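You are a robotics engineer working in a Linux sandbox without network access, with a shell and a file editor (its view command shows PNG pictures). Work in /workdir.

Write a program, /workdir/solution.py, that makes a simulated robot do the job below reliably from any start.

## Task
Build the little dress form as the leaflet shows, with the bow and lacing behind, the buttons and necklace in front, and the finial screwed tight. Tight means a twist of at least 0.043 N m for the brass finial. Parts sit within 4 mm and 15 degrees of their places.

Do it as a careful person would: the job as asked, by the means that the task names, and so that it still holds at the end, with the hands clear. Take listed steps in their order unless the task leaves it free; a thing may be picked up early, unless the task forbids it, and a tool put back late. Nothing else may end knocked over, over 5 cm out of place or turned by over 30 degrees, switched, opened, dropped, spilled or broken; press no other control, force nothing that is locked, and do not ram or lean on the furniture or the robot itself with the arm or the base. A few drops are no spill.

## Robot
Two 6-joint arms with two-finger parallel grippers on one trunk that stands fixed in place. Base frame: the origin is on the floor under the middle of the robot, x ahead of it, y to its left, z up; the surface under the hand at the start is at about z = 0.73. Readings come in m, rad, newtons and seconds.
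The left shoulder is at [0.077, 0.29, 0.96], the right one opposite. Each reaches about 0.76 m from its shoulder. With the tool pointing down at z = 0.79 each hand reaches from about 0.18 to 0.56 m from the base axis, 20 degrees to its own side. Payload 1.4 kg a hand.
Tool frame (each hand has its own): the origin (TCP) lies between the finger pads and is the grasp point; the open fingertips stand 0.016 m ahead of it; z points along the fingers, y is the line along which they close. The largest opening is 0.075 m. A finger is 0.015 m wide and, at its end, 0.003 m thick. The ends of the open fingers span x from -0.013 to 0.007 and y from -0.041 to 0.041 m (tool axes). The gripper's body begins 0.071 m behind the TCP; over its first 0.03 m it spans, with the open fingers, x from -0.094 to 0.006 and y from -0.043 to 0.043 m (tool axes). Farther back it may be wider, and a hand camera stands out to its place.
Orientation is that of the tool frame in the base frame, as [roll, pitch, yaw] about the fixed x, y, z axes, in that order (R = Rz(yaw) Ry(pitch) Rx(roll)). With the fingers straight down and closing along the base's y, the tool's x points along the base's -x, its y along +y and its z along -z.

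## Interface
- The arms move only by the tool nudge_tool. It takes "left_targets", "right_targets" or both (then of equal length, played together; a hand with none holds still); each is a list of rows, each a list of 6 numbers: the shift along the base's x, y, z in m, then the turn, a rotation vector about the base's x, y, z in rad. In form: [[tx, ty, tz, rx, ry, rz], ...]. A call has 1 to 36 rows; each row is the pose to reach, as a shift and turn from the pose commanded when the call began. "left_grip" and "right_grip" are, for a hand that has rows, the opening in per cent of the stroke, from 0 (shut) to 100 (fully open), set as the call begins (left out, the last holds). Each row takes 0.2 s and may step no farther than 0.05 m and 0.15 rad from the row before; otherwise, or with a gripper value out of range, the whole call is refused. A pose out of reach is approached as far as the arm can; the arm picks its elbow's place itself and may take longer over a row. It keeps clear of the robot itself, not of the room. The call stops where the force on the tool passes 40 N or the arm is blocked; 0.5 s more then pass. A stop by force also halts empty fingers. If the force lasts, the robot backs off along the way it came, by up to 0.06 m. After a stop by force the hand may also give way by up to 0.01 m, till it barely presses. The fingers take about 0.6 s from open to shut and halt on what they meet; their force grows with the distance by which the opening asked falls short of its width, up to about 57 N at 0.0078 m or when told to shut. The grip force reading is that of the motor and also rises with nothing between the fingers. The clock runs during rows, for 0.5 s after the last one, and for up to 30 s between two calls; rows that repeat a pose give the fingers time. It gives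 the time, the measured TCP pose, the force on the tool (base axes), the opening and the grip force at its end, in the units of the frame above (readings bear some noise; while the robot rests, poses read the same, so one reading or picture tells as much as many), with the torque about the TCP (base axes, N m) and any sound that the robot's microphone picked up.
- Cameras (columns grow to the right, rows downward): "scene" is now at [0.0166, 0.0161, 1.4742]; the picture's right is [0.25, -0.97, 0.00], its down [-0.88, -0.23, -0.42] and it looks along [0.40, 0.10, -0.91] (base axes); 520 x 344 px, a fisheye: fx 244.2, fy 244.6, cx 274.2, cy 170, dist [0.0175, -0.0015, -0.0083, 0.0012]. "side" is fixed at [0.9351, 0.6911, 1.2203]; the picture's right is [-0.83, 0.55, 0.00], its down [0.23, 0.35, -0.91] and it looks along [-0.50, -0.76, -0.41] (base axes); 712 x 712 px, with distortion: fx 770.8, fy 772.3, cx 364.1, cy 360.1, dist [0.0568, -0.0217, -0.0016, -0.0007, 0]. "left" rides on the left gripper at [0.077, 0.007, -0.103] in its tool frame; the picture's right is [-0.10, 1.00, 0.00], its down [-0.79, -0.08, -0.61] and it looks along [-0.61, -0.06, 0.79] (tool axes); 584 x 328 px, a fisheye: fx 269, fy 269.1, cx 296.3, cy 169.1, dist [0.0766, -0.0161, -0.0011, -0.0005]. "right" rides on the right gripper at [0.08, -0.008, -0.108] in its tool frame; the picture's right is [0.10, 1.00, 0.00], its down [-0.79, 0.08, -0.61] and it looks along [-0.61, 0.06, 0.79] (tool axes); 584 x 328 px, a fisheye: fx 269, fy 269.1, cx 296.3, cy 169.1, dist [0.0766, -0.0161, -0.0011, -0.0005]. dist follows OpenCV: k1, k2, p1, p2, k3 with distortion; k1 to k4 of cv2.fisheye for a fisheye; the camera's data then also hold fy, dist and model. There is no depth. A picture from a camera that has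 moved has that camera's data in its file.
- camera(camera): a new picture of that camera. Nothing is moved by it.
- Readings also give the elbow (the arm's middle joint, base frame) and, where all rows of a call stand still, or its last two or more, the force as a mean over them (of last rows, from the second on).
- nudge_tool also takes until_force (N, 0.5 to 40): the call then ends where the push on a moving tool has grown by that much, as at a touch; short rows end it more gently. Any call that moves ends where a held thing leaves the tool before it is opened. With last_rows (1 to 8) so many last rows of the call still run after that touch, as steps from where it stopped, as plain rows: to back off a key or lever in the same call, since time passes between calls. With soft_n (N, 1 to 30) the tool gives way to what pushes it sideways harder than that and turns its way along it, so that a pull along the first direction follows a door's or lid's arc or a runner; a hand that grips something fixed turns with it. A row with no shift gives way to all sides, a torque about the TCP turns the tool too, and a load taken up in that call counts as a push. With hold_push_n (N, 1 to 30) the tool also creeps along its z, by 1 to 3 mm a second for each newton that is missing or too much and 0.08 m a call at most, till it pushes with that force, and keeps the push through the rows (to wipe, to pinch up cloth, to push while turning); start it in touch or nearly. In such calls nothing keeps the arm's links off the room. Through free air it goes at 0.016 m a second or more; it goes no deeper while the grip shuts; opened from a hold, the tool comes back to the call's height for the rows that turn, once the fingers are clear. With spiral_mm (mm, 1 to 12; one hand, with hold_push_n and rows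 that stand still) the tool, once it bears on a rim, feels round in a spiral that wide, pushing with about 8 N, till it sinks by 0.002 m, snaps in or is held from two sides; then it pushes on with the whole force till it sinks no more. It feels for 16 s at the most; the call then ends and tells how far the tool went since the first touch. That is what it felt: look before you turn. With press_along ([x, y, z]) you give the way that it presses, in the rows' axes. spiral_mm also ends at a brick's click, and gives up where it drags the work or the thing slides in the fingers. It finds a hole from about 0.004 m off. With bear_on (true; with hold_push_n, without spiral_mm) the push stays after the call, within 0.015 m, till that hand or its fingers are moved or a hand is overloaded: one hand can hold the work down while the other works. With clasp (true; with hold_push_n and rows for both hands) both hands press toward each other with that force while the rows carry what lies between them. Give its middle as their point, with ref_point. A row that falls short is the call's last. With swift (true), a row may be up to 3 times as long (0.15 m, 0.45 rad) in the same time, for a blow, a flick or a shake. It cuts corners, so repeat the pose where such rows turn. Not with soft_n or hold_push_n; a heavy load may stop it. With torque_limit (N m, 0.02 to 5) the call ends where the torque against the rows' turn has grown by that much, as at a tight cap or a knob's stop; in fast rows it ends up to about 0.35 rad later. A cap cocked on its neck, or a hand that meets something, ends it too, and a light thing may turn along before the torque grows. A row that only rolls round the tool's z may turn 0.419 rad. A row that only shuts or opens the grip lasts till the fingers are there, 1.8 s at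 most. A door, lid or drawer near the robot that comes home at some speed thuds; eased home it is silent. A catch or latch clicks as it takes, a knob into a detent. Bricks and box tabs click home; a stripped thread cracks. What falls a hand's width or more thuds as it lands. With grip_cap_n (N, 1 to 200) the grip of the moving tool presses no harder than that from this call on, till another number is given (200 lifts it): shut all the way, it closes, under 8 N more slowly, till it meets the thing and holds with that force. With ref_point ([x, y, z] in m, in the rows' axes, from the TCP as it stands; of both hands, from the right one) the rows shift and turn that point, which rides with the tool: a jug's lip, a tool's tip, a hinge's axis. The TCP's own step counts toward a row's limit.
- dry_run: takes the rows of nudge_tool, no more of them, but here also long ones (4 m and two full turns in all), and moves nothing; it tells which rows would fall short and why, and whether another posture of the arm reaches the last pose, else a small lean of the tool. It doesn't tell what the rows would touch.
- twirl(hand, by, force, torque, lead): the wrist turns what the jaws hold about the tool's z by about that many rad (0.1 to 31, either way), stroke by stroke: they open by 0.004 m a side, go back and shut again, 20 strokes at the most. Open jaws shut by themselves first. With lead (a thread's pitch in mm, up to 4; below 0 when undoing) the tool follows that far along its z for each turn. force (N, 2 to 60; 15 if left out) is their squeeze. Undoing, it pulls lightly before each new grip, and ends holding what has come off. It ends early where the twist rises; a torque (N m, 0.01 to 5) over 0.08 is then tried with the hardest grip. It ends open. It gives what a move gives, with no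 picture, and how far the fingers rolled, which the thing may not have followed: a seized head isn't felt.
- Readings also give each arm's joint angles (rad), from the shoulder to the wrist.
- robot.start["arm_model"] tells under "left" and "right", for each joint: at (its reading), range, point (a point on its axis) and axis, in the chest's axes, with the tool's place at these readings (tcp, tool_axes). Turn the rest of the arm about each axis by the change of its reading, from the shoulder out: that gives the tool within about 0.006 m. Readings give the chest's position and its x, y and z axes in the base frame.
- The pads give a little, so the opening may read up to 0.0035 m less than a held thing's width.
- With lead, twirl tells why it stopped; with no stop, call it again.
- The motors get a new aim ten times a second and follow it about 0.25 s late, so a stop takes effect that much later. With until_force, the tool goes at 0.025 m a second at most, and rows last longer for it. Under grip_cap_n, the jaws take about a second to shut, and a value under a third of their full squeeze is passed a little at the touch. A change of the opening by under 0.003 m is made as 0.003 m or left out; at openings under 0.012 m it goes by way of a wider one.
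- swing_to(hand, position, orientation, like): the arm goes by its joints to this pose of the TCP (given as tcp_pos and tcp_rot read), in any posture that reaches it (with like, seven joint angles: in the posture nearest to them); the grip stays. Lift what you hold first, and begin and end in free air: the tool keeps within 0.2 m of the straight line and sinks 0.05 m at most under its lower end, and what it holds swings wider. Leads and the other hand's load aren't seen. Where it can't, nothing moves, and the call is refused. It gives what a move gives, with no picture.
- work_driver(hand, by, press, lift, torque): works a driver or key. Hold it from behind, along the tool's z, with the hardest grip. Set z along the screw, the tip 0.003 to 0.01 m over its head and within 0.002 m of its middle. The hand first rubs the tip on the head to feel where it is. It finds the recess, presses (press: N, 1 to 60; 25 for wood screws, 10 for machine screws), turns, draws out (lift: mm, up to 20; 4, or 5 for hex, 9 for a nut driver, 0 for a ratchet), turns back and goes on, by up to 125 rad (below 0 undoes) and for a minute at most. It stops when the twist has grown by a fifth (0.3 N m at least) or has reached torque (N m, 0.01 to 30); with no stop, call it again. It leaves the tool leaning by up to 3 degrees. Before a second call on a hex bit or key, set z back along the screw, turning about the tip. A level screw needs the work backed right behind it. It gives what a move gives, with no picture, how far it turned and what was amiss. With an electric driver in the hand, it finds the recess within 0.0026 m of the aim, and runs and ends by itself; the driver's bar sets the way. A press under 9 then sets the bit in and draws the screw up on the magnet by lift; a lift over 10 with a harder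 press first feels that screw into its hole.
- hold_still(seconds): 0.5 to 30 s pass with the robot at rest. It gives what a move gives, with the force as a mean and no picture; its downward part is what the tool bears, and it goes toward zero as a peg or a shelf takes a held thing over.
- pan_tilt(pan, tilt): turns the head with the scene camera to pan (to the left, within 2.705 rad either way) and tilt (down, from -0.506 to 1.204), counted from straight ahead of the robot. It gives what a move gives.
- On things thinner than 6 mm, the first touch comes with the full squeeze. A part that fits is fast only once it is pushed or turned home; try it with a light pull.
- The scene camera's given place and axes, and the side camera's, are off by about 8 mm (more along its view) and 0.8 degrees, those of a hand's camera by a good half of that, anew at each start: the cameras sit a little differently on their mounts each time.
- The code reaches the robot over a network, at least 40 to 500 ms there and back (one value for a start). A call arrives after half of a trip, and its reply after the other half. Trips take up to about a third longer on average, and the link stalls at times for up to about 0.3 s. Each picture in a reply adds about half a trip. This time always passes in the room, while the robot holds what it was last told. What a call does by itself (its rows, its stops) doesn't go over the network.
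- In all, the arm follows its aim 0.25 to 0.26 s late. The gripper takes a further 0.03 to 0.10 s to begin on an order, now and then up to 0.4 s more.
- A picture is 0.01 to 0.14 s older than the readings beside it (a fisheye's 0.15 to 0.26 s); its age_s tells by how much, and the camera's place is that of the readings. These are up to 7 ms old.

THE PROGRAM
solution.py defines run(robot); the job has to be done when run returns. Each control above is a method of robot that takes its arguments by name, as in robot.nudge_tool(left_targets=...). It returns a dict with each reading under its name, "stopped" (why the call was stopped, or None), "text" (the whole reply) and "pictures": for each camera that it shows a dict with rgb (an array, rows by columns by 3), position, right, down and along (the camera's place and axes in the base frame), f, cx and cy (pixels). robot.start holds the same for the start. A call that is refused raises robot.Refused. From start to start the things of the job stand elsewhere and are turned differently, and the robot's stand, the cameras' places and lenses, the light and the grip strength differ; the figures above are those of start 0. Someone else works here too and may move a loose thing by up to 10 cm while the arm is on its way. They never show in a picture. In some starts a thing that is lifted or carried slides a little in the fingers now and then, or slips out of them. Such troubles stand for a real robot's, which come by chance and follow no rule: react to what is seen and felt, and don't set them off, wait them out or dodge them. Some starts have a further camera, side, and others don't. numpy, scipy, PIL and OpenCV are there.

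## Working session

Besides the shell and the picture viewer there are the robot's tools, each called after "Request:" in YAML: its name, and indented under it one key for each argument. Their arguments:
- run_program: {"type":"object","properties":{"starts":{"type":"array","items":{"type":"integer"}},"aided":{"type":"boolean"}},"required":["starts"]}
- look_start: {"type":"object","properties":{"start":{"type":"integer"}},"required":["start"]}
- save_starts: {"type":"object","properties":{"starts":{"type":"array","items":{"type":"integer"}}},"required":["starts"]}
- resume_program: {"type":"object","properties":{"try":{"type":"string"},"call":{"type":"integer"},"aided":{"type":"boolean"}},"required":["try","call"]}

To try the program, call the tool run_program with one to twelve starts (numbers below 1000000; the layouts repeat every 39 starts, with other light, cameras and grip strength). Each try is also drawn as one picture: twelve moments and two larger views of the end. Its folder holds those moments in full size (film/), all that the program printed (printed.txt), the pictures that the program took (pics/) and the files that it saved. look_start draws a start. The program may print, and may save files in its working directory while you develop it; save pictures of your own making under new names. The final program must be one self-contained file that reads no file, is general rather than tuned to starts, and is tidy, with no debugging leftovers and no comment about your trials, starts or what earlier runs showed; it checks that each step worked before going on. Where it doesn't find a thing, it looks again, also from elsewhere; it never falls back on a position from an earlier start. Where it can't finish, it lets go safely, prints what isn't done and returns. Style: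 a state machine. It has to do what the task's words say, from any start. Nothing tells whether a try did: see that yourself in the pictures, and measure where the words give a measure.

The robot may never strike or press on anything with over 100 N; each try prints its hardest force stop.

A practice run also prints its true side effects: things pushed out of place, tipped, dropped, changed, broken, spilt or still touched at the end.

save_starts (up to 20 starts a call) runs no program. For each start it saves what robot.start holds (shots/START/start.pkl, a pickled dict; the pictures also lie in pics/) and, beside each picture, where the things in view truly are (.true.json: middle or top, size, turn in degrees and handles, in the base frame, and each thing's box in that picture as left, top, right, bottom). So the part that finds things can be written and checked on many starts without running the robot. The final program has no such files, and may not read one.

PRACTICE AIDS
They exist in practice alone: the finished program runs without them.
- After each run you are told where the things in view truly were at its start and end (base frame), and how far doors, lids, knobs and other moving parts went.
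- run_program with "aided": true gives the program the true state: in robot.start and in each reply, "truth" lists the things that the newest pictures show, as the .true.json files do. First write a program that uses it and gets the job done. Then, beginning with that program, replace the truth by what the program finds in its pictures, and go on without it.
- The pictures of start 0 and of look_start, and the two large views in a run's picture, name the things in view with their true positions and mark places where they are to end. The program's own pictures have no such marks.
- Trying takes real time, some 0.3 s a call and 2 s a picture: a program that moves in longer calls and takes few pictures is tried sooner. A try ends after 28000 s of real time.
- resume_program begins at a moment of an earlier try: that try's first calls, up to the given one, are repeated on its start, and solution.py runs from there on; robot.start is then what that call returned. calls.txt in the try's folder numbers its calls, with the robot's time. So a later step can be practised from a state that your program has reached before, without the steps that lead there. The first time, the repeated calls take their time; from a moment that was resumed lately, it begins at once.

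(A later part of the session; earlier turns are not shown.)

```bash
cd /workdir && cat src/40_belief.py src/60_room.py src/75_views.py
```

```text
# ---------------------------------------------------------------------------------------
# The belief: a Kalman filter over the arms' errors and a tree of poses.
# ---------------------------------------------------------------------------------------

Posture = namedtuple("Posture", "q sense width")

# An arm's errors: for each joint an offset, a sag for each N m, its play and what is left
# over and changes with each move; then a shift of the whole arm.
ARM_MEAN = DEG * np.r_[np.zeros(6), 0, 0.03, 0.09, 0.2, 0.1, 0, np.full(6, 0.06), np.zeros(9)]
ARM_SIGMA = np.r_[DEG * np.array([0.7, 0.7, 0.7, 2.7, 2.7, 2.7, 0, 0.02, 0.04, 0.12, 0.15, 0]),
                  np.full(6, 0.07 * DEG), DEG * np.array([0.12, 0.13, 0.12, 0.16, 0.18, 0.2]),
                  np.full(3, 0.012)]
SLACK, SLACK_SPAN = slice(18, 24), 0.05


def sigmas(across, up, lean, yaw):
    """The uncertainty of a pose, from mm and degrees."""
    return np.array([across * MM, across * MM, up * MM, lean * DEG, lean * DEG, yaw * DEG])


class Belief:
    """Named values with one joint covariance.  A pose is kept in its parent's frame."""

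    def __init__(self):
        self.value, self.parent, self.slot, self.posture = {}, {}, {}, {}
        self.cov = np.zeros((0, 0))
        for hand, side in SIDE.items():
            self.put(hand, ARM_MEAN, ARM_SIGMA)
            self.put(hand + " camera", camera_mount(side), sigmas(3.7, 4.7, 0.45, 0.4), hand)

    def copy(self):
        twin = object.__new__(Belief)
        twin.__dict__ = {key: item.copy() for key, item in self.__dict__.items()}
        return twin

    def restore(self, earlier):
        self.__dict__ = earlier.copy().__dict__

    def put(self, name, value, sigma, parent=None):
        """Sets a value anew, forgetting all that was known of it."""
        if name not in self.slot:
            self.slot[name] = slice(len(self.cov), len(self.cov) + len(sigma))
            self.cov = np.pad(self.cov, (0, len(sigma)))
        own = self.slot[name]
        self.value[name], self.parent[name] = value, parent
        self.cov[own] = self.cov[:, own] = 0
        self.cov[own, own] = np.diag(np.square(sigma))

    def forget(self, name):
        self.value.pop(name, None)
        self.parent.pop(name, None)

    def parts(self):
        return [name for name in ORDER if name in self.value]

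    def root(self, name):
        """The lowest part of those that a part is built on."""
        return self.root(self.parent[name]) if self.parent[name] in ORDER else name

    def held(self, hand):
        return next((name for name in self.parts() if self.parent[name] == hand), None)

    def correct(self, step):
        for name, value in self.value.items():
            own = step[self.slot[name]]
            self.value[name] = value + own if name in SIDE else nudged(value, own)

    def move_arm(self, hand, posture):
        """Takes over new readings; the joints' slack changes the more, the farther they went."""
        went = abs(posture.q - self.posture[hand].q) if hand in self.posture else np.ones(6)
        kept = 0.95 * np.exp(-went / SLACK_SPAN)
        slack = np.arange(len(self.cov))[self.slot[hand]][SLACK]
        self.cov[slack] *= kept[:, None]
        self.cov[:, slack] *= kept
        self.cov[slack, slack] += (1 - kept**2) * ARM_SIGMA[SLACK] ** 2
        self.value[hand] = self.value[hand].copy()
        self.value[hand][SLACK] *= kept
        self.posture[hand] = posture

    def shake_arm(self, hand, factor):
        """Allows for the joints lying so many times farther off their readings than usual."""
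        slack = np.arange(len(self.cov))[self.slot[hand]][SLACK]
        self.cov[slack, slack] += (factor * ARM_SIGMA[SLACK]) ** 2

    @staticmethod
    def joint_terms(hand, q, sense, went=0.0):
        """What each of an arm's four kinds of joint error is multiplied by."""
        torques = gravity_torques(forward(SIDE[hand], q))
        return np.stack(np.broadcast_arrays(1.0, torques, -sense, np.exp(-went / SLACK_SPAN)), -2)

    def joint_error(self, hand, q, sense, went=0.0):
        return (self.joint_terms(hand, q, sense, went) * self.value[hand][:24].reshape(4, 6)).sum(-2)

    def joints(self, hand):
        """The arm's true joint angles."""
        q, sense, _ = self.posture[hand]
        return q + self.joint_error(hand, q, sense)

    def arm_shift(self, hand):
        return self.value[hand][24:]

    def solve(self, hand, tool):
        """The true joint angles that bring the tool to a pose."""
        return inverse(SIDE[hand], shift(-self.arm_shift(hand)) @ tool)

    def place(self, name):
        """The pose of a thing, or of a hand's tool, in the base frame."""
        if name is None:
            return np.eye(4)
        if name in SIDE:
            return shift(self.arm_shift(name)) @ forward(SIDE[name], self.joints(name)).tool
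        return self.place(self.parent[name]) @ self.value[name]

    def motion(self, name):
        """How a thing moves (about the base's origin) with each number of the belief."""
        if name is None:
            return np.zeros((6, len(self.cov)))
        result = self.motion(self.parent[name])
        if name in SIDE:
            chain = forward(SIDE[name], self.joints(name))
            joints = np.c_[np.cross(chain.pivots + self.arm_shift(name), chain.axes), chain.axes].T
            terms = self.joint_terms(name, *self.posture[name][:2])
            result[:, self.slot[name]] = np.hstack([joints * term for term in terms] + [np.eye(6, 3)])
        else:
            result[:, self.slot[name]] = self._own_motion(name)
        return result

    def _own_motion(self, name):
        above = self.place(self.parent[name])
        turn, origin = above[:3, :3], carry(above, self.value[name][:3, 3])
        return np.block([[turn, skew(origin) @ turn], [np.zeros((3, 3)), turn]])

    def hand_over(self, name, parent):
        """Lets a thing, where it is now, ride on another one."""
        relative = self.motion(name) - self.motion(parent)
        self.value[name] = invert(self.place(parent)) @ self.place(name)
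        self.parent[name] = parent
        change = np.eye(len(self.cov))
        change[self.slot[name]] = np.linalg.solve(self._own_motion(name), relative)
        self.cov = change @ self.cov @ change.T

    def loosen(self, name, sigma, about=None):
        """Allows for a thing having moved in its parent's frame, turning about a point there."""
        lever = np.zeros(3) if about is None else about - self.value[name][:3, 3]
        effect = np.block([[np.eye(3), skew(lever)], [np.zeros((3, 3)), np.eye(3)]]) * sigma
        self.cov[self.slot[name], self.slot[name]] += effect @ effect.T

    def loosen_along(self, name, step):
        """Allows for a thing having made about this step, forward or back."""
        self.cov[self.slot[name], self.slot[name]] += np.outer(step, step)

    def loosen_turn(self, name, sigma):
        """Allows for a thing having turned about its own axis."""
        self.loosen_along(name, np.r_[0, 0, 0, sigma * self.value[name][:3, 2]])

    def fade(self, name, home, kept):
        """Lets a thing go back toward a pose, keeping these shares of its offset and of its doubt."""
        own = self.slot[name]
        self.value[name] = nudged(home, kept * gap(home, self.value[name]))
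        self.cov[own] *= kept[:, None]
        self.cov[:, own] *= kept

    def pin(self, name, value, sigma):
        """Takes in that a thing has this pose in its parent's frame, as surely as sigma says."""
        own = self.slot[name]
        gain = self.cov[:, own] @ np.linalg.inv(self.cov[own, own] + np.diag(np.square(sigma)))
        self.correct(gain @ gap(self.value[name], value))
        self.cov = self.cov - gain @ self.cov[own]

    def doubt(self, name):
        return np.sqrt(np.diag(self.cov)[self.slot[name]])


# ---------------------------------------------------------------------------------------
# The room, as far as a moving hand has to keep clear of it, and paths through it.
# ---------------------------------------------------------------------------------------

LEAFLET_HALF, LEAFLET_FOOT, LEAFLET_TOP = 0.28, np.array([0.17, -0.009]), np.array([0.3, 0.26])
PART_TOP = 0.047
CLOSE_WORK = 4 * MM
TRAVEL_GAP = 14 * MM
STACK_PADDING = 6 * MM
WORK_JOINT_ROOM = 0.08
JOINT_REACH = np.array([0.45, 0.45, 0.45, 0.3, 0.22, 0.12])


def distance_chart(shape):
    """The distance from a part, by height (from -0.1 m) and radius, in cells of half a mm."""
    z, r = np.mgrid[-200:300, :340] * 0.5 * MM
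    radius = np.interp(z, shape.rows[:, 0], shape.rows[:, 1:3].max(1) + abs(shape.rows[:, 3]) / 2)
    points = shape.edges[:, :3]
    corners = np.c_[length(points[:, :2]), points[:, 2]][points[:, 2] <= shape.body_height]
    filled = ((r <= radius) & (z >= 0) & (z <= shape.rows[-1, 0])).astype(np.uint8)
    if WIRE in shape.edges[:, 12]:
        hull = cv2.convexHull((np.vstack([corners, corners * (0, 1)]) / (0.5 * MM) + (0, 200)).astype(np.int32))
        cv2.fillConvexPoly(filled, hull, 1)
    outside, inside = (ndimage.distance_transform_edt(mask) for mask in (1 - filled, filled))
    return ((outside - inside) * 0.5 * MM).astype(np.float32)


def part_balls(name):
    """Balls that fill a part, in its own frame."""
    height, radius = HEIGHT[name], RADIUS[name]
    size = min(radius, height / 2) + 2 * MM
    ring = radius - size + 3 * MM
    angle = np.linspace(0, 2 * np.pi, 1 + int(2 * np.pi * ring / size), endpoint=False)
    levels = [height / 2] if 2 * size > height else [size - 3 * MM, height - size + 3 * MM]
    return np.array([(r * np.cos(a), r * np.sin(a), z, size) for z in levels
                     for r, a in [(0, 0)] + [(ring, a) for a in angle if ring > 4 * MM]])


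CHARTS = {name: distance_chart(SHAPES[name]) for name in ORDER}
PART_BALLS = {name: part_balls(name) for name in ORDER}


def moved_balls(frame, balls):
    return np.c_[carry(frame, balls[:, :3]), balls[:, 3]]


def box_gap(points, middle, half):
    beyond = abs(points - middle) - half
    return length(beyond.clip(0)) + beyond.max(-1).clip(None, 0)


def part_gap(name, frame, points):
    local = carry(invert(frame), points)
    return sample(CHARTS[name], np.stack([length(local[..., :2]), local[..., 2] + 0.1], -1) / (0.5 * MM))


def ball_gap(points, balls):
    squares = dot(points, points)[..., None] - 2 * points @ balls[:, :3].T + dot(balls[:, :3], balls[:, :3])
    return (np.sqrt(squares.clip(0)) - balls[:, 3]).min(-1)


class Room:
    """The obstacles of one arm.

    Its fingers and its load may come CLOSE_WORK nearer to the board and to the parts named in
    close; other built parts get a wider berth.  As long as a part is missing, an empty hand
    keeps above all that could be that part.
    """

    def __init__(self, belief, hand, width=None, close=(), without=(), other=True):
        self.belief, self.hand, self.close = belief, hand, close
        self.to_board = invert(belief.place("board"))
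        self.riders = hand_balls(belief.posture[hand].width if width is None else width)
        held = belief.held(hand)
        if held and held not in without:
            self.riders = np.vstack([self.riders, moved_balls(belief.value[held], PART_BALLS[held])])
        self.frames = {name: belief.place(name) for name in belief.parts()
                       if name != held and name not in without}
        self.floor = 0.0 if held or len(belief.parts()) == len(ORDER) else PART_TOP
        self.balls = placed_balls(belief, OTHER[hand]) if other else None

    def gaps(self, q):
        """How far the arm is from the nearest obstacle, for any stack of joint angles."""
        centres, radii = arm_balls(SIDE[self.hand], q, self.riders)
        centres = centres + self.belief.arm_shift(self.hand)
        allowed = np.zeros(len(radii))
        allowed[:2 * len(FINGER_BALLS)] = CLOSE_WORK
        allowed[2 * len(FINGER_BALLS) + len(HAND_BALLS):len(self.riders)] = 3 * CLOSE_WORK
        local = carry(self.to_board, centres)
        half = np.r_[BOARD_HALF, BOARD_THICKNESS]
        ground = np.minimum(local[..., 2] + BOARD_THICKNESS, box_gap(local, -BOARD_THICKNESS * UP, half))
        face = unit(LEAFLET_TOP - LEAFLET_FOOT)[::-1] * (-1, 1)
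        leaflet = np.max([(local[..., 1:] - LEAFLET_FOOT) @ face, abs(local[..., 0]) - LEAFLET_HALF,
                          local[..., 2] - LEAFLET_TOP[1]], 0)
        gaps = [ground - self.floor + allowed, leaflet, box_gap(centres, CHEST_MIDDLE, CHEST_HALF),
                length(centres[..., :2]) - 0.09]
        if self.balls is not None:
            gaps.append(ball_gap(centres, self.balls) - 0.015)
        for name, frame in self.frames.items():
            padding = STACK_PADDING if self.belief.parent[name] in ORDER else 0.0
            gaps.append(part_gap(name, frame, centres) + (allowed if name in self.close else -padding))
        return (np.min(gaps, 0) - radii).min(-1)

    def joint_room(self, q):
        return joint_room(q - self.belief.value[self.hand][:6])

    def fits(self, tools, joint_margin):
        """The joint angles for each tool pose, and its gap to the obstacles (-1 out of reach)."""
        q = self.belief.solve(self.hand, tools)
        gaps, reached = np.full(q.shape[:-1], -1.0), self.joint_room(q) > joint_margin
        if reached.any():
            gaps[reached] = np.concatenate([self.gaps(part) for part in np.array_split(
                q[reached], 1 + reached.sum() // 300)])
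        return q, gaps

    def path(self, goal, margin=TRAVEL_GAP):
        """Joint angles at close steps on a short free way to the goal, or None."""
        start = self.belief.joints(self.hand)
        ends = np.array([start, goal])
        end_gaps = self.gaps(ends)

        def free(q):
            away = length((q[:, None] - ends) * JOINT_REACH)
            return self.gaps(q) > np.minimum((end_gaps - 1 * MM + 0.1 * away).min(-1), margin)

        nodes = np.vstack([ends, self._waypoints(ends)])
        nodes = nodes[np.r_[True, True, free(nodes[2:])]]
        costs = length((nodes[:, None] - nodes) * JOINT_REACH) + 0.02
        checked = set()
        for _ in range(400):
            before = csgraph.dijkstra(costs, indices=1, return_predecessors=True)[1]
            route = [0]
            while route[-1] > 1 or len(route) == 1:
                route.append(before[route[-1]])
            if route[-1] < 0:
                break
            for a, b in zip(route, route[1:]):
                if (a, b) not in checked and not free(joint_line(nodes[a], nodes[b], 0.012)).all():
                    costs[a, b] = costs[b, a] = 0
                    break
                checked.add((a, b))
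            else:
                legs = [joint_line(nodes[a], nodes[b], 0.004) for a, b in zip(route, route[1:])]
                return np.vstack([start] + legs)
        return None

    def _waypoints(self, ends):
        tools = shift(self.belief.arm_shift(self.hand)) @ forward(SIDE[self.hand], ends).tool
        raised = [shift(rise * UP) @ tools @ shift(-back * UP)
                  for rise, back in ((0.03, 0), (0.07, 0), (0.03, 0.05), (0.1, 0.06), (0, 0.1))]
        random = np.random.default_rng(0)
        between = ends[0] + random.random((90, 1)) * (ends[1] - ends[0])
        between += random.random((90, 1)) * (0.35 * random.normal(size=(90, 6)) - [0, 0.55, 0.1, -0.2, 0, 0])
        nodes = np.vstack([self.belief.solve(self.hand, np.concatenate(raised)), between])
        return nodes[self.joint_room(nodes) > WORK_JOINT_ROOM]


def joint_line(start, end, step):
    count = 1 + int(length((end - start) * JOINT_REACH) / step)
    return start + np.arange(1, count + 1)[:, None] / count * (end - start)


def tool_line(start, end, step=2 * MM):
    """Poses at close steps from one to the other, the first left out."""
    change = gap(start, end)
    count = 1 + int(max(length(change[:3]), 0.15 * length(change[3:])) / step)
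    return nudged(start, np.arange(1, count + 1)[:, None] / count * change)


# ---------------------------------------------------------------------------------------
# Where to look from.
# ---------------------------------------------------------------------------------------

def work_top(belief, cell, rim=0.04):
    """Points on the board and round it that the robot's chest doesn't cover."""
    x, y = grid(*[np.arange(-half - rim, half + rim, cell) for half in BOARD_HALF])
    points = carry(belief.place("board"), np.c_[x, y, 0 * x][y < LEAFLET_FOOT[0]])
    return points[box_gap(points[:, :2], CHEST_MIDDLE[:2], CHEST_HALF[:2]) > 0.01]


def sight(belief, blank, tools, points):
    """How sharply the camera at each tool pose sees each point: 1 from 0.25 m, 0 if not at all."""
    frames = tools @ belief.value[blank.camera]
    rays = frames[:, None, :3, 3] - points
    shown = blank.shows(blank.lens.pixels(carry(invert(frames), points)))
    return shown * np.minimum(0.25 / length(rays), 1.3) ** 2, unit(rays)


def free_hands(belief):
    return [hand for hand in SIDE if not belief.held(hand)]


def survey_views(rig, points, count):
    """Hands and joint angles from which the points are seen well, each of them several times."""
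    belief, options = rig.belief, {}
    for hand, blank in rig.blank.items():
        bearing, reach, z, swing, tilt = rig.random.uniform(
            (-1.3, 0.18, 0.88, -1.3, -0.35), (1.3, 0.6, 1.0, 1.3, 0.8), (1500, 5)).T
        tools = (shift(arm_base(SIDE[hand]) * (1, 1, 0)) @ spin(bearing) @ shift(np.c_[reach, 0 * z, z])
                 @ tool_turn(swing, tilt))
        q, gaps = Room(belief, hand, STROKE, other=False).fits(tools, 0.2)
        sharpness, rays = sight(belief, blank, tools[gaps > 0.05], points)
        options[hand] = q[gaps > 0.05], sharpness * np.clip(2.5 * rays[..., 2] - 0.9, 0, 1)
    seen, chosen = np.zeros(len(points)), []
    for hand in (list(SIDE) * count)[:count]:
        q, worth = options[hand]
        gains = (np.exp(-seen / 1.2) - np.exp(-(seen + worth) / 1.2)).sum(1)
        for earlier_hand, earlier in chosen:
            if earlier_hand == hand:
                gains *= np.minimum(length(q - earlier) / 0.9, 1)
        if gains.any():
            chosen.append((hand, q[np.argmax(gains)]))
            seen += worth[np.argmax(gains)]
    return sorted(chosen, key=lambda view: (view[0], view[1][0]))


def survey(rig, points, count):
    """Pictures of the points from several places."""
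    views = []
    for hand, q in survey_views(rig, points, count):
        rig.park(OTHER[hand])
        rig.travel(hand, q, STROKE, margin=0.03)
        views.append(rig.picture(hand))
    return views


def watch(rig, hand, points, liking, keep_off=()):
    """Brings a free hand's camera to where it sees all points, from a side that is liked.

    liking rates the directions from the points to the camera; keep_off are joint angles that
    the other arm is going to take.  Tells whether there is such a place.
    """
    belief, blank, middle = rig.belief, rig.blank[hand], points.mean(0)
    swing, tilt, roll, distance, column, row = rig.random.uniform(
        (-1.7, -0.2, -0.6, 0.14, 0.2, 0.1), (1.7, 1.9, 0.6, 0.32, 0.8, 0.6), (6000, 6)).T
    turns = tool_turn(np.arctan2(*(middle - arm_base(SIDE[hand]))[1::-1]) + swing, tilt) @ spin(roll)
    ahead = distance[:, None] * blank.lens.rays(np.c_[column, row] * blank.lens.size)
    tools = shift(middle - carry(turns @ belief.value[blank.camera], ahead[:, None])[:, 0]) @ turns
    tools[0] = belief.place(hand)
    sharpness, rays = sight(belief, blank, tools, points)
    worth = sharpness.min(1) * liking(rays.mean(1)) * np.r_[1.4, np.ones(len(tools) - 1)]
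    room = Room(belief, hand, STROKE)
    room.balls = np.vstack([room.balls] + [placed_balls(belief, OTHER[hand], q) for q in keep_off])
    screens = np.vstack([room.balls] + [moved_balls(belief.place(name), PART_BALLS[name])
                                        for name in belief.parts() if belief.parent[name] == "board"
                                        and name != "foot"])
    for chosen in np.array_split(np.argsort(-worth), 12):
        for i, q, free in zip(chosen, *room.fits(tools[chosen], 0.15)):
            eye = carry(tools[i], belief.value[blank.camera][:3, 3])
            if worth[i] > 0.05 and free > 0.025 and not behind_balls(points, eye, screens).any():
                if i == 0 or room.path(q) is not None:
                    rig.travel(hand, q, STROKE)
                    return True
    return False
```

```bash
cd /workdir && cat src/55_search.py src/88_finial.py
```

```text
# ---------------------------------------------------------------------------------------
# Finding the board and the parts where nothing is known of their places.
# ---------------------------------------------------------------------------------------

def find_board(belief, view):
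    """Sets the board on the most teal rectangle of the head's picture; tells if that fits."""
    cell, half = 0.006, 125
    x, y = np.meshgrid(*[np.arange(-half, half + 1) * cell] * 2)
    middle = np.array([0.45, 0.0, BOARD_TOP])
    points = np.stack([x, y, 0 * x], -1).reshape(-1, 3) + middle
    view.aim(belief)
    logs = np.log(sample(view.image, view.pixels(points)) + 10)
    teal = np.clip((logs[:, 1] - logs[:, 0] + 0.04) / 0.1, -1, 1) * view.sees(points)
    teal = teal.reshape(x.shape).astype(np.float32)
    size, best = tuple(int(2 * h / cell) | 1 for h in BAIZE_HALF), (0.0, None)
    for yaw in np.arange(-180, 0, 1.5) * DEG:
        turn = spin(yaw)[:2, :2]
        warp = np.c_[turn, half - turn @ (half, half)]
        turned = cv2.warpAffine(teal, warp, teal.shape, flags=cv2.INTER_LINEAR | cv2.WARP_INVERSE_MAP)
        _, score, _, spot = cv2.minMaxLoc(cv2.blur(turned, size, borderType=cv2.BORDER_CONSTANT))
        if score > best[0]:
            best = score, shift(middle + np.r_[turn @ (np.array(spot) - half) * cell, 0]) @ spin(yaw)
    if best[0] < 0.1:
        return False
    belief.put("board", best[1], sigmas(20, 0.5, 0.03, 2.5))
    return mean_support(fit_edges(belief, view, ["board"])) > SUPPORT_NEEDED


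def calibrate(belief, views):
    """Corrects the belief by the board in some views, in the order that fits them best."""
    best, best_support = None, 0.0
    random = np.random.default_rng(0)
    for attempt in range(8):
        trial = belief.copy()
        for index in random.permutation(len(views)):
            track(trial, views[index])
        support = np.mean([mean_support(fit_edges(at(trial, view), view, ["board"])) for view in views])
        if support > best_support:
            best, best_support = trial, support
        if attempt >= 2 and best_support > 0.85:
            break
    if best:
        belief.restore(at(best, views[-1]))
    return best_support


def forget_unseen(belief, views):
    """Forgets the parts that some views should show but don't, and all that is built on them."""
    trial = belief.copy()
    loosen_form(trial, 3)
    sightings = [track(trial, view) for view in views] if belief.parts() else []
    for name in belief.parts():
        supports = [seen[name].support for seen in sightings
                    if name in seen and seen[name].points > 25 and seen[name].share > 0.5]
        if (len(supports) > 1 and max(supports) < 0.55) or belief.parent[name] not in belief.value:
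            belief.forget(name)


def at(belief, view):
    """A copy of the belief with the arms as they were in a view."""
    twin = belief.copy()
    for hand, posture in view.postures.items():
        twin.move_arm(hand, posture)
    return twin


TILE = np.stack(grid(*[np.arange(-20, 21, 2) * MM] * 2), -1)
Rest = namedtuple("Rest", "frame sigma")
Guess = namedtuple("Guess", "score name frame sigma")


def lying_poses(name):
    """The poses in which a part can lie on its side, with its middle over the origin."""
    shape, leans = SHAPES[name], np.arange(0, 360 if name in FACED else 180, 2) * DEG
    z = np.linspace(0, shape.rows[-1, 0], 100)
    a, b, y = (np.interp(z, shape.rows[:, 0], shape.rows[:, i]) for i in (1, 2, 3))
    centre = np.average(np.c_[0 * z, y, z], 0, a * b)
    frames = spin(leans, (1, 0, 0)) @ shift(-HEIGHT[name] / 2 * UP)
    lowest = carry(frames, shape.edges[:, :3])[..., 2].min(-1)
    heights = carry(frames, centre[None])[:, 0, 2] - lowest
    stable = (heights == ndimage.minimum_filter1d(heights, 9)) & (abs(abs(wrap(leans)) - 1.9) < 0.8)
    return (shift(np.outer(-lowest, UP)) @ frames)[stable]


LYING_POSES = {name: lying_poses(name) for name in ORDER[1:] if name not in CAGES}


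def is_lying(frame):
    return lean_of(frame) > 1


def rests_of(name, tumbled):
    """Ways for a part to rest on a level top, with its middle over the origin."""
    steps = {"neck": 1, "finial": 1, "foot": 3, "column": 3}.get(name, 5 if name in CAGES else 6)
    span = np.pi if name in FACED else np.pi / 2
    rests = [Rest(spin(yaw), sigmas(3, 0.3, 0.2, 0 if steps == 1 else 12))
             for yaw in np.arange(steps) * span / steps]
    for frame in LYING_POSES.get(name, ()) if tumbled or name == "finial" else ():
        rests += [Rest(spin(yaw) @ frame, sigmas(3, 1, 6 if name in FACED else 4, 12))
                  for yaw in np.arange(12) * np.pi / 6]
    return rests


def rests_at(name, spot, tumbled):
    """The poses, in the board's frame, that a part may have near a spot."""
    level, beyond, rests = rests_of(name, tumbled), abs(spot) - BOARD_HALF, []
    if beyond.max() < 0.01:
        rests += level
    if beyond.max() > -0.005:
        rests += [Rest(shift(-BOARD_THICKNESS * UP) @ frame, sigma) for frame, sigma in level]
    if -0.012 < beyond.max() < RADIUS[name] + 0.005 and RADIUS[name] > 0.015:
        outward = np.r_[np.sign(spot) * (beyond == beyond.max()), 0]
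        tipped = shift(-3 * MM * UP) @ spin(BOARD_THICKNESS / RADIUS[name], np.cross(UP, outward))
        rests += [Rest(tipped @ frame, sigmas(3, 2, 5, 12)) for frame, _ in level if lean_of(frame) < 0.1]
    return [Rest(shift(np.r_[spot, 0]) @ frame, sigma) for frame, sigma in rests]


def edge_charts(view, by_hue):
    """For eight directions, how much each pixel looks like an edge across that direction."""
    image = cv2.GaussianBlur(view.image, (0, 0), 0.7)
    image = hues(image) if by_hue else (image / 255) ** 1.9
    dx, dy = (cv2.Sobel(image, -1, *order, scale=1 / 8) for order in ((1, 0), (0, 1)))
    level = 0.45 if by_hue else cv2.GaussianBlur(image.mean(-1), (0, 0), 3) + 0.012
    size = np.sqrt(dot(dx, dx) + dot(dy, dy)) / level
    angle = np.arctan2(2 * dot(dx, dy), dot(dx, dx) - dot(dy, dy)) / 2
    shown = view.shows(np.stack(np.meshgrid(*map(np.arange, view.lens.size)), -1))
    charts = []
    for direction in np.arange(8) * np.pi / 8:
        chart = (np.minimum(4 * size, 1) ** 2 * np.cos(angle - direction) ** 10).astype(np.float32)
        chart = cv2.GaussianBlur(cv2.dilate(chart, np.ones((3, 3), np.uint8)), (0, 0), 1.0)
        charts.append(np.where(shown, chart, 0.35))
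    return np.array(charts, np.float16)


class Search:
    """Looks for missing parts in some views: by blobs, then by outlines, then by full fits."""

    def __init__(self, belief, views):
        self.belief, self.board = belief, belief.place("board")
        self.views = [copy.copy(view) for view in views]
        for view in self.views:
            own = at(belief, view)
            fit_edges(own, view, ["board"])
            view.aim(own)
            view.masks = [view.pixels(carry(own.place(name), SHAPES[name].edges[:, :3])) for name in own.parts()]
            view.aim(own)
            view.frame = self.board @ invert(own.place("board")) @ view.frame
        self.charts = {}
        self.cells = np.stack(np.meshgrid(np.arange(-0.54, 0.54, 2 * MM), np.arange(-0.23, 0.17, 2 * MM)), -1)
        self.points = carry(self.board, np.dstack([self.cells, np.full(self.cells.shape[:2], 0.008)]))
        self.busy = self.busy_map()

    def busy_map(self):
        """Where the views show edges both along and across the board, which its rim doesn't."""
        total, weights = 0.0, 10.0
        for view in self.views:
            logs = np.log(sample(cv2.GaussianBlur(view.image, (0, 0), 0.8), view.pixels(self.points)) + 15)
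            shown = view.sees(self.points.reshape(-1, 3)).reshape(logs.shape[:2])
            shown = ndimage.minimum_filter(shown, 5)
            changes = [ndimage.maximum_filter(shown * length(np.roll(logs, 2, axis) - np.roll(logs, -2, axis)), 5)
                       for axis in (0, 1)]
            weight = shown / length(self.points - view.frame[:3, 3]) ** 4
            total, weights = total + weight * np.minimum(np.min(changes, 0) / 0.5, 1), weights + weight
        return total / weights

    def blobs(self, name):
        """Spots that are busy all over the size of a part and not taken by another."""
        busy = self.busy.copy()
        for other in self.belief.parts():
            busy[part_gap(other, self.belief.place(other), self.points) < 4 * MM] = 0
        busy, spots = cv2.GaussianBlur(busy, (0, 0), 0.55 * RADIUS[name] / (2 * MM)), []
        while len(spots) < (8 if RADIUS[name] > 0.04 else 18) and busy.max() > 0.35:
            spots.append(self.cells[np.unravel_index(busy.argmax(), busy.shape)])
            busy[length(self.cells - spots[-1]) < max(0.025, 0.8 * RADIUS[name])] = 0
        return spots

    def best_views(self, name, spot, count):
        """The numbers of the views that would show a part at a spot best."""
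        points = np.vstack([np.eye(3), -np.eye(3)]) * (RADIUS[name], RADIUS[name], 0.018)
        points = carry(self.board, points + np.r_[spot, 0.018])
        worth = np.array([view.sees(points).mean() ** 3 / length(view.frame[:3, 3] - points[0]) ** 2
                          for view in self.views])
        return [i for i in np.argsort(-worth)[:count] if worth[i] > max(0.2 * worth.max(), 2.0)]

    def outline_scores(self, name, frame, number):
        """How well a part's outline lies on the edges of a view, for each shift within a tile."""
        view, frame = self.views[number], self.board @ frame
        contour = SHAPES[name].contour(carry(invert(frame), view.frame[:3, 3]))
        along = np.cumsum(contour.spacing * (contour.kind != CREASE))
        chosen = np.searchsorted(along, (np.arange(60) + 0.5) / 60 * along[-1])
        points, normals = carry(frame, contour.points[chosen]), contour.normals[chosen] @ frame[:3, :3].T
        onward = np.cross(normals, unit(view.frame[:3, 3] - points))
        pixels = view.pixels(points + MM * np.array(np.broadcast_arrays(0.0, *self.board[:3, :2].T, onward)))
        slopes = (pixels[1:] - pixels[0]) / MM
        direction = np.round(np.arctan2(slopes[2, :, 0], -slopes[2, :, 1]) * 8 / np.pi).astype(int) % 8
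        moved = pixels[0] + (TILE @ slopes[:2].reshape(2, -1)).reshape(-1, 60, 2) + 0.5
        column, row = moved.clip(0, view.lens.size - 1).astype(int).transpose(2, 0, 1)
        key = number, name == "finial"
        if key not in self.charts:
            self.charts[key] = edge_charts(view, key[1])
        return self.charts[key][direction, row, column].mean(1, np.float32)

    def is_taken(self, name, frame):
        """Whether a part in this pose would reach into one that has been found."""
        middle = carry(self.board @ frame, HEIGHT[name] / 2 * UP)
        return any(part_gap(other, self.belief.place(other), middle) < min(0.5 * RADIUS[name], 0.012)
                   for other in self.belief.parts())

    def guesses(self, name, tumbled):
        """The few poses in which a part's outline fits best."""
        found, chosen, most = [], [], 8 if name == "finial" or tumbled else 3
        for spot in self.blobs(name):
            numbers = self.best_views(name, spot, 3)
            for frame, sigma in rests_at(name, spot, tumbled) if numbers else ():
                scores = np.mean([self.outline_scores(name, frame, number) for number in numbers], 0)
                found.append(Guess(scores.max(), name, shift(np.r_[TILE[scores.argmax()], 0]) @ frame, sigma))
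        found.sort(key=lambda guess: -guess.score)
        for guess in found:
            near = sum(length(guess.frame[:2, 3] - other.frame[:2, 3]) < 0.025 for other in chosen)
            if (len(chosen) < 2 * most and near < most and guess.score > 0.85 * found[0].score
                    and not self.is_taken(name, guess.frame)):
                chosen.append(guess)
        if name in FACED:
            chosen += [guess._replace(frame=guess.frame @ spin(np.pi)) for guess in chosen
                       if not is_lying(guess.frame)]
        return chosen

    def checked(self, guess):
        """The guess after a fit to the edges, scored by how closely they bear it out."""
        trial, name = self.belief.copy(), guess.name
        trial.put(name, guess.frame, guess.sigma, "board")
        views = [copy.copy(self.views[i]) for i in self.best_views(name, guess.frame[:2, 3], 4)]
        for view in views:
            trial = at(trial, view)
            fit_edges(trial, view, [name])
        trial.put(name, trial.value[name], sigmas(0.3, 0.1, 0.1, 0.5), "board")
        seen = [sighting for view in views for sighting in fit_edges(at(trial, view), view, [name]).values()]
        score = sum(s.closeness * s.points for s in seen) / (sum(s.points for s in seen) + 5)
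        return guess._replace(score=score, frame=trial.value[name])

    def find(self, tumbled, least):
        """Puts those of the missing parts that it finds into the belief, the large ones first."""
        self.log = []
        for group in (CAGES, ["foot"], FACED, ["column", "neck"], ["finial"]):
            guesses = [self.checked(guess) for name in group if name not in self.belief.value
                       for guess in self.guesses(name, tumbled)]
            self.log += guesses
            for score, name, frame, sigma in sorted(guesses, key=lambda guess: -guess.score):
                clear = score > least * (0.8 if name == "finial" else 1)
                if clear and name not in self.belief.value and not self.is_taken(name, frame):
                    self.belief.put(name, frame, sigma / 2, "board")


# ---------------------------------------------------------------------------------------
# Screwing the finial on.  The form is a torsion spring: every square joint turns freely
# through its play and then gives in step with the twist, so its wind-up is the gauge.
# ---------------------------------------------------------------------------------------

FINIAL = STANDING["finial"]
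PITCH = 1 * MM
JOINTS = ORDER[1:-1]
# The wind-up of one joint: at the end of its play, under about 0.1 N m, and where the foot slips.
PLAY, TIGHT, SLIPPING = 5.5 * DEG, 9.0 * DEG, 12.0 * DEG
CAREFUL_TURN = 35 * DEG
# Ever smaller turns to and fro leave neighbouring joints at opposite ends of their play.
SETTLING_TURNS = PLAY * np.array([14, -10, 6, -2])
SETTLED_TWIST = PLAY * np.array([-1, 1, 1, -1, -1, 1, 1, -1])


class Sweep:
    """An arc on which a tilted hand goes round the finial; angle 0 is its anticlockwise end."""

    def __init__(self, rig, hand=None):
        """Plans the easiest arc, or the one that begins where this hand holds the finial."""
        self.rig, self.belief = rig, rig.belief
        belief, steps = rig.belief, SWEEP_STEPS["finial"]
        self.span = (steps - 1) * ROUND_STEP
        if hand:
            self.hand = hand
            self.grasp = invert(shift(belief.place("finial")[:3, 3])) @ belief.place(hand)
            return
        options = []
        for hand in SIDE:
            grasps = FINIAL.turns[:, None] @ FINIAL.grasps
            ease = ease_of(belief, hand, FINIAL, self.axis(False) @ grasps)
            ease = np.min([np.roll(ease, k, 0) for k in range(steps)], 0)
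            options.append((ease.max(), hand, grasps.reshape(-1, 4, 4)[ease.argmax()]))
        ease, self.hand, self.grasp = max(options, key=lambda option: option[0])
        if ease == 0:
            raise Setback("the finial is out of reach")

    def axis(self, straight=True):
        """Where the finial is, or a little nearer to where the form would stand straight."""
        place = self.belief.place("finial")[:3, 3]
        toward = (self.belief.place("foot")[:3, 3] - place) * (1, 1, 0)
        return shift(place + straight * toward.clip(-1.5 * MM, 1.5 * MM))

    def tool(self, angle, straight=True):
        return self.axis(straight) @ spin(angle) @ self.grasp

    def arc(self, start, end, straight=True):
        return self.tool(np.linspace(start, end, 2 + int(abs(end - start) / (6 * DEG)))[1:], straight)

    def watch(self):
        """Brings the other hand to where it sees the form from the side and is clear of the arc."""
        axis = np.outer([0.02, 0.12, 0.21], UP)
        rim = RADIUS["foot"] * turns_by(np.pi / 2)[:, :3, 0] + 0.005 * UP
        clear_of = self.belief.solve(self.hand, self.tool(np.linspace(0, -self.span, 5)))

        def liking(rays):
            return (1 + (rays @ self.tool(0.0)[:3, 1]) ** 2) / (1 + ((rays[:, 2] - 0.35) / 0.3) ** 2)

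        if not any(watch(self.rig, OTHER[self.hand], carry(self.belief.place("foot"), points), liking, clear_of)
                   for points in (np.vstack([axis, rim]), axis)):
            raise Setback("there is no place to watch the form from")

    def hover(self, angle):
        """Brings the open hand from anywhere to above the finial, and the other one to watch."""
        rig, hand = self.rig, self.hand
        above = raised(self.tool(angle), LIFT)
        if length(miss_of(self.belief, hand, above)) > 0.01:
            make_way(rig, hand, self.tool(angle))
        rig.travel(hand, self.belief.solve(hand, above), FINIAL.opening)
        self.watch()

    def come(self, angle):
        self.hover(angle)
        for height in (0.016, 0.0):
            look_at(self.rig, "finial", list(SIDE))
            self.rig.glide(self.hand, raised(self.tool(angle, False), height))

    def take(self, angle):
        rig, hand = self.rig, self.hand
        for _ in range(3):
            look_at(rig, "finial", [hand])
            if length(miss_of(self.belief, hand, self.tool(angle, False))) < 1.3 * MM:
                break
            rig.glide(hand, self.tool(angle, False), speed=0.003)
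        close_on(rig, hand, FINIAL)

    def turn(self, *angles):
        """Turns the held finial through some angles, the first being the present one."""
        self.rig.glide(self.hand, *np.concatenate([self.arc(*pair) for pair in zip(angles, angles[1:])]),
                       speed=0.04)
        loosen_form(self.belief, 1.5)
        if not self.rig.holds(self.hand):
            raise Setback("the finial slipped out of the fingers")

    def let_go(self):
        let_go(self.rig, self.hand, FINIAL)
        release_form(self.belief)

    def go_back(self, angle):
        self.rig.glide(self.hand, *self.arc(angle, 0.0, False), speed=0.04)

    def leave(self):
        self.rig.glide(self.hand, raised(self.belief.place(self.hand), LIFT))


def assume_twist(belief, twist):
    for name, turned in zip(JOINTS, np.broadcast_to(twist, len(JOINTS))):
        joint = belief.value[name] @ spin(turned - yaw_of(belief.value[name]))
        belief.fade(name, joint, np.array([1, 1, 1, 1, 1, 0]))


def tape_turn(belief, view, name):
    """By how much a hoop is turned from where it is believed, and how clearly that shows.

    In any light its eight tapes are of one colour, while the rings cross what lies beside them.
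    """
    outer, inner, low, high, width = MM * np.array(CAGES[name][2])
    up, across = grid(np.linspace(0.05, 0.9, 16), width * np.array([-0.8, -0.25, 0.25, 0.8]))
    turns = np.arange(-22.5, 22.5, 0.5) * DEG
    view.aim(belief)
    tapes = belief.place(name) @ spin(turns[:, None] + np.arange(8) * np.pi / 4)
    points = carry(tapes, np.c_[outer + up * (inner - outer), across, low + up * (high - low)])
    pixels = view.pixels(points).reshape(len(turns), 8, 16, 4, 2)
    logs = np.log(sample(view.image, pixels) + 15)
    unlike = np.log(length(logs - logs[:, :, :, 1:3].mean((2, 3), keepdims=True)).mean(2) + 0.08)
    plainer = unlike[..., ::3].mean(-1) - unlike[..., 1:3].mean(-1)
    facing = dot(tapes[..., :3, 0], unit(view.frame[:3, 3] - points.mean(-2)))
    weights = (facing - 0.3).clip(0) * view.shows(pixels).all((-1, -2))
    scores = (plainer * weights).sum(1) / (weights.sum(1) + 0.1)
    best = turns[scores.argmax()]
    return best, scores.max() - scores[abs(wrap(turns - best, np.pi / 4)) > 5 * DEG].max()


def read_twist(rig, hand):
    """How far each joint of the form is turned, found from the foot up; None if that is unclear."""
    belief, clear = rig.belief, 0
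    view = rig.look(hand, skip=ORDER)
    fit_edges(belief, view, ["foot", "column"])
    for name in JOINTS[1:-1]:
        turn, clearness = tape_turn(belief, view, name) if name in CAGES else (0.0, 0.0)
        clear += clearness > 0.7
        belief.value[name] = belief.value[name] @ spin(turn * (clearness > 0.7))
        belief.loosen_turn(name, 1.5 * DEG if clearness > 0.7 else 2.5 * DEG)
        fit_edges(belief, view, [name])
    fit_edges(belief, view, ["neck", "finial"])
    twist = np.array([yaw_of(belief.value[name]) for name in JOINTS])
    lowest = twist[:2].sum()
    twist[:2] = np.clip(lowest / 2, -SLIPPING, SLIPPING)
    belief.value["foot"] = belief.value["foot"] @ spin(lowest - twist[:2].sum())
    for name, turned in zip(JOINTS[:2], twist):
        belief.value[name] = belief.value[name] @ spin(turned - yaw_of(belief.value[name]))
    return twist if clear > 1 else None


def wind_up(twist):
    """The clockwise turn of one joint, from those up to the top hoop, which show best."""
    return -np.average(twist[:4], weights=(1, 1, 2, 2))


def start_thread(rig, hand):
    """Sets the held finial on the stud and gives it a first turn."""
    belief = rig.belief
    line_up(rig, hand)
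    lower(rig, hand, THREAD_LENGTH - 0.7 * MM)
    sweep = Sweep(rig, hand)
    put_on_stud(belief, THREAD_LENGTH)
    sweep.watch()
    return sweep


def thread_left(belief):
    return belief.value["finial"][2, 3] - HEIGHT["neck"]


def stroke(sweep, careful):
    """One clockwise stroke of the held finial, which is then let go; tells if it is tight."""
    rig, belief, eye = sweep.rig, sweep.belief, OTHER[sweep.hand]
    angle, wound, clear = 0.0, PLAY, True
    while angle > -sweep.span + 3 * DEG and wound < TIGHT and clear:
        step = min(CAREFUL_TURN, (TIGHT + 0.8 * DEG - wound) * len(JOINTS) * 1.2) if careful else sweep.span
        step = min(step, sweep.span + angle)
        sunk = min(PITCH * step / (2 * np.pi), max(thread_left(belief), 0))
        belief.value["finial"] = raised(belief.value["finial"], -sunk)
        sweep.turn(angle, angle - step)
        angle -= step
        if careful:
            assume_twist(belief, -wound)
            twist = read_twist(rig, eye)
            clear = twist is not None
            wound = wind_up(twist) if clear else wound + step / len(JOINTS)
    if wound > PLAY + 0.5 * DEG:
        back = min((wound - PLAY) * len(JOINTS), -angle)
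        sweep.turn(angle, angle + back)
        angle += back
    sweep.let_go()
    belief.loosen("finial", sigmas(0, 0.15, 0, 0))
    sweep.go_back(angle)
    assume_twist(belief, -PLAY)
    read_twist(rig, eye)
    if not clear:
        raise Setback("the hoops can't be made out")
    return wound >= TIGHT


def settle(sweep, twist):
    """Takes the twist and the bend out of the form, by its finial."""
    angles = np.r_[0, np.cumsum(SETTLING_TURNS)] - PLAY * len(JOINTS)
    angles = np.r_[twist, angles] if twist > angles[0] + 10 * DEG else angles
    angles = angles - (angles.max() + angles.min() + sweep.span) / 2
    sweep.come(angles[0])
    sweep.take(angles[0])
    sweep.turn(*angles)
    assume_twist(sweep.belief, SETTLED_TWIST)
    sweep.let_go()
    sweep.leave()


def faults_of(belief, farthest):
    """What is still amiss with the form, in words."""
    faults, foot = [], belief.place("foot")
    for name in ORDER[1:]:
        frame = belief.place(name)
        turn = wrap(yaw_of(frame) - yaw_of(foot))
        if length((frame - foot)[:2, 3]) > farthest or lean_of(frame) > 8 * DEG:
            faults.append(f"the {name} is out of line")
        if name not in ROUND and abs(turn) > 10 * DEG:
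            faults.append(f"the {name} is turned by {turn / DEG:.0f} degrees")
    return faults
```

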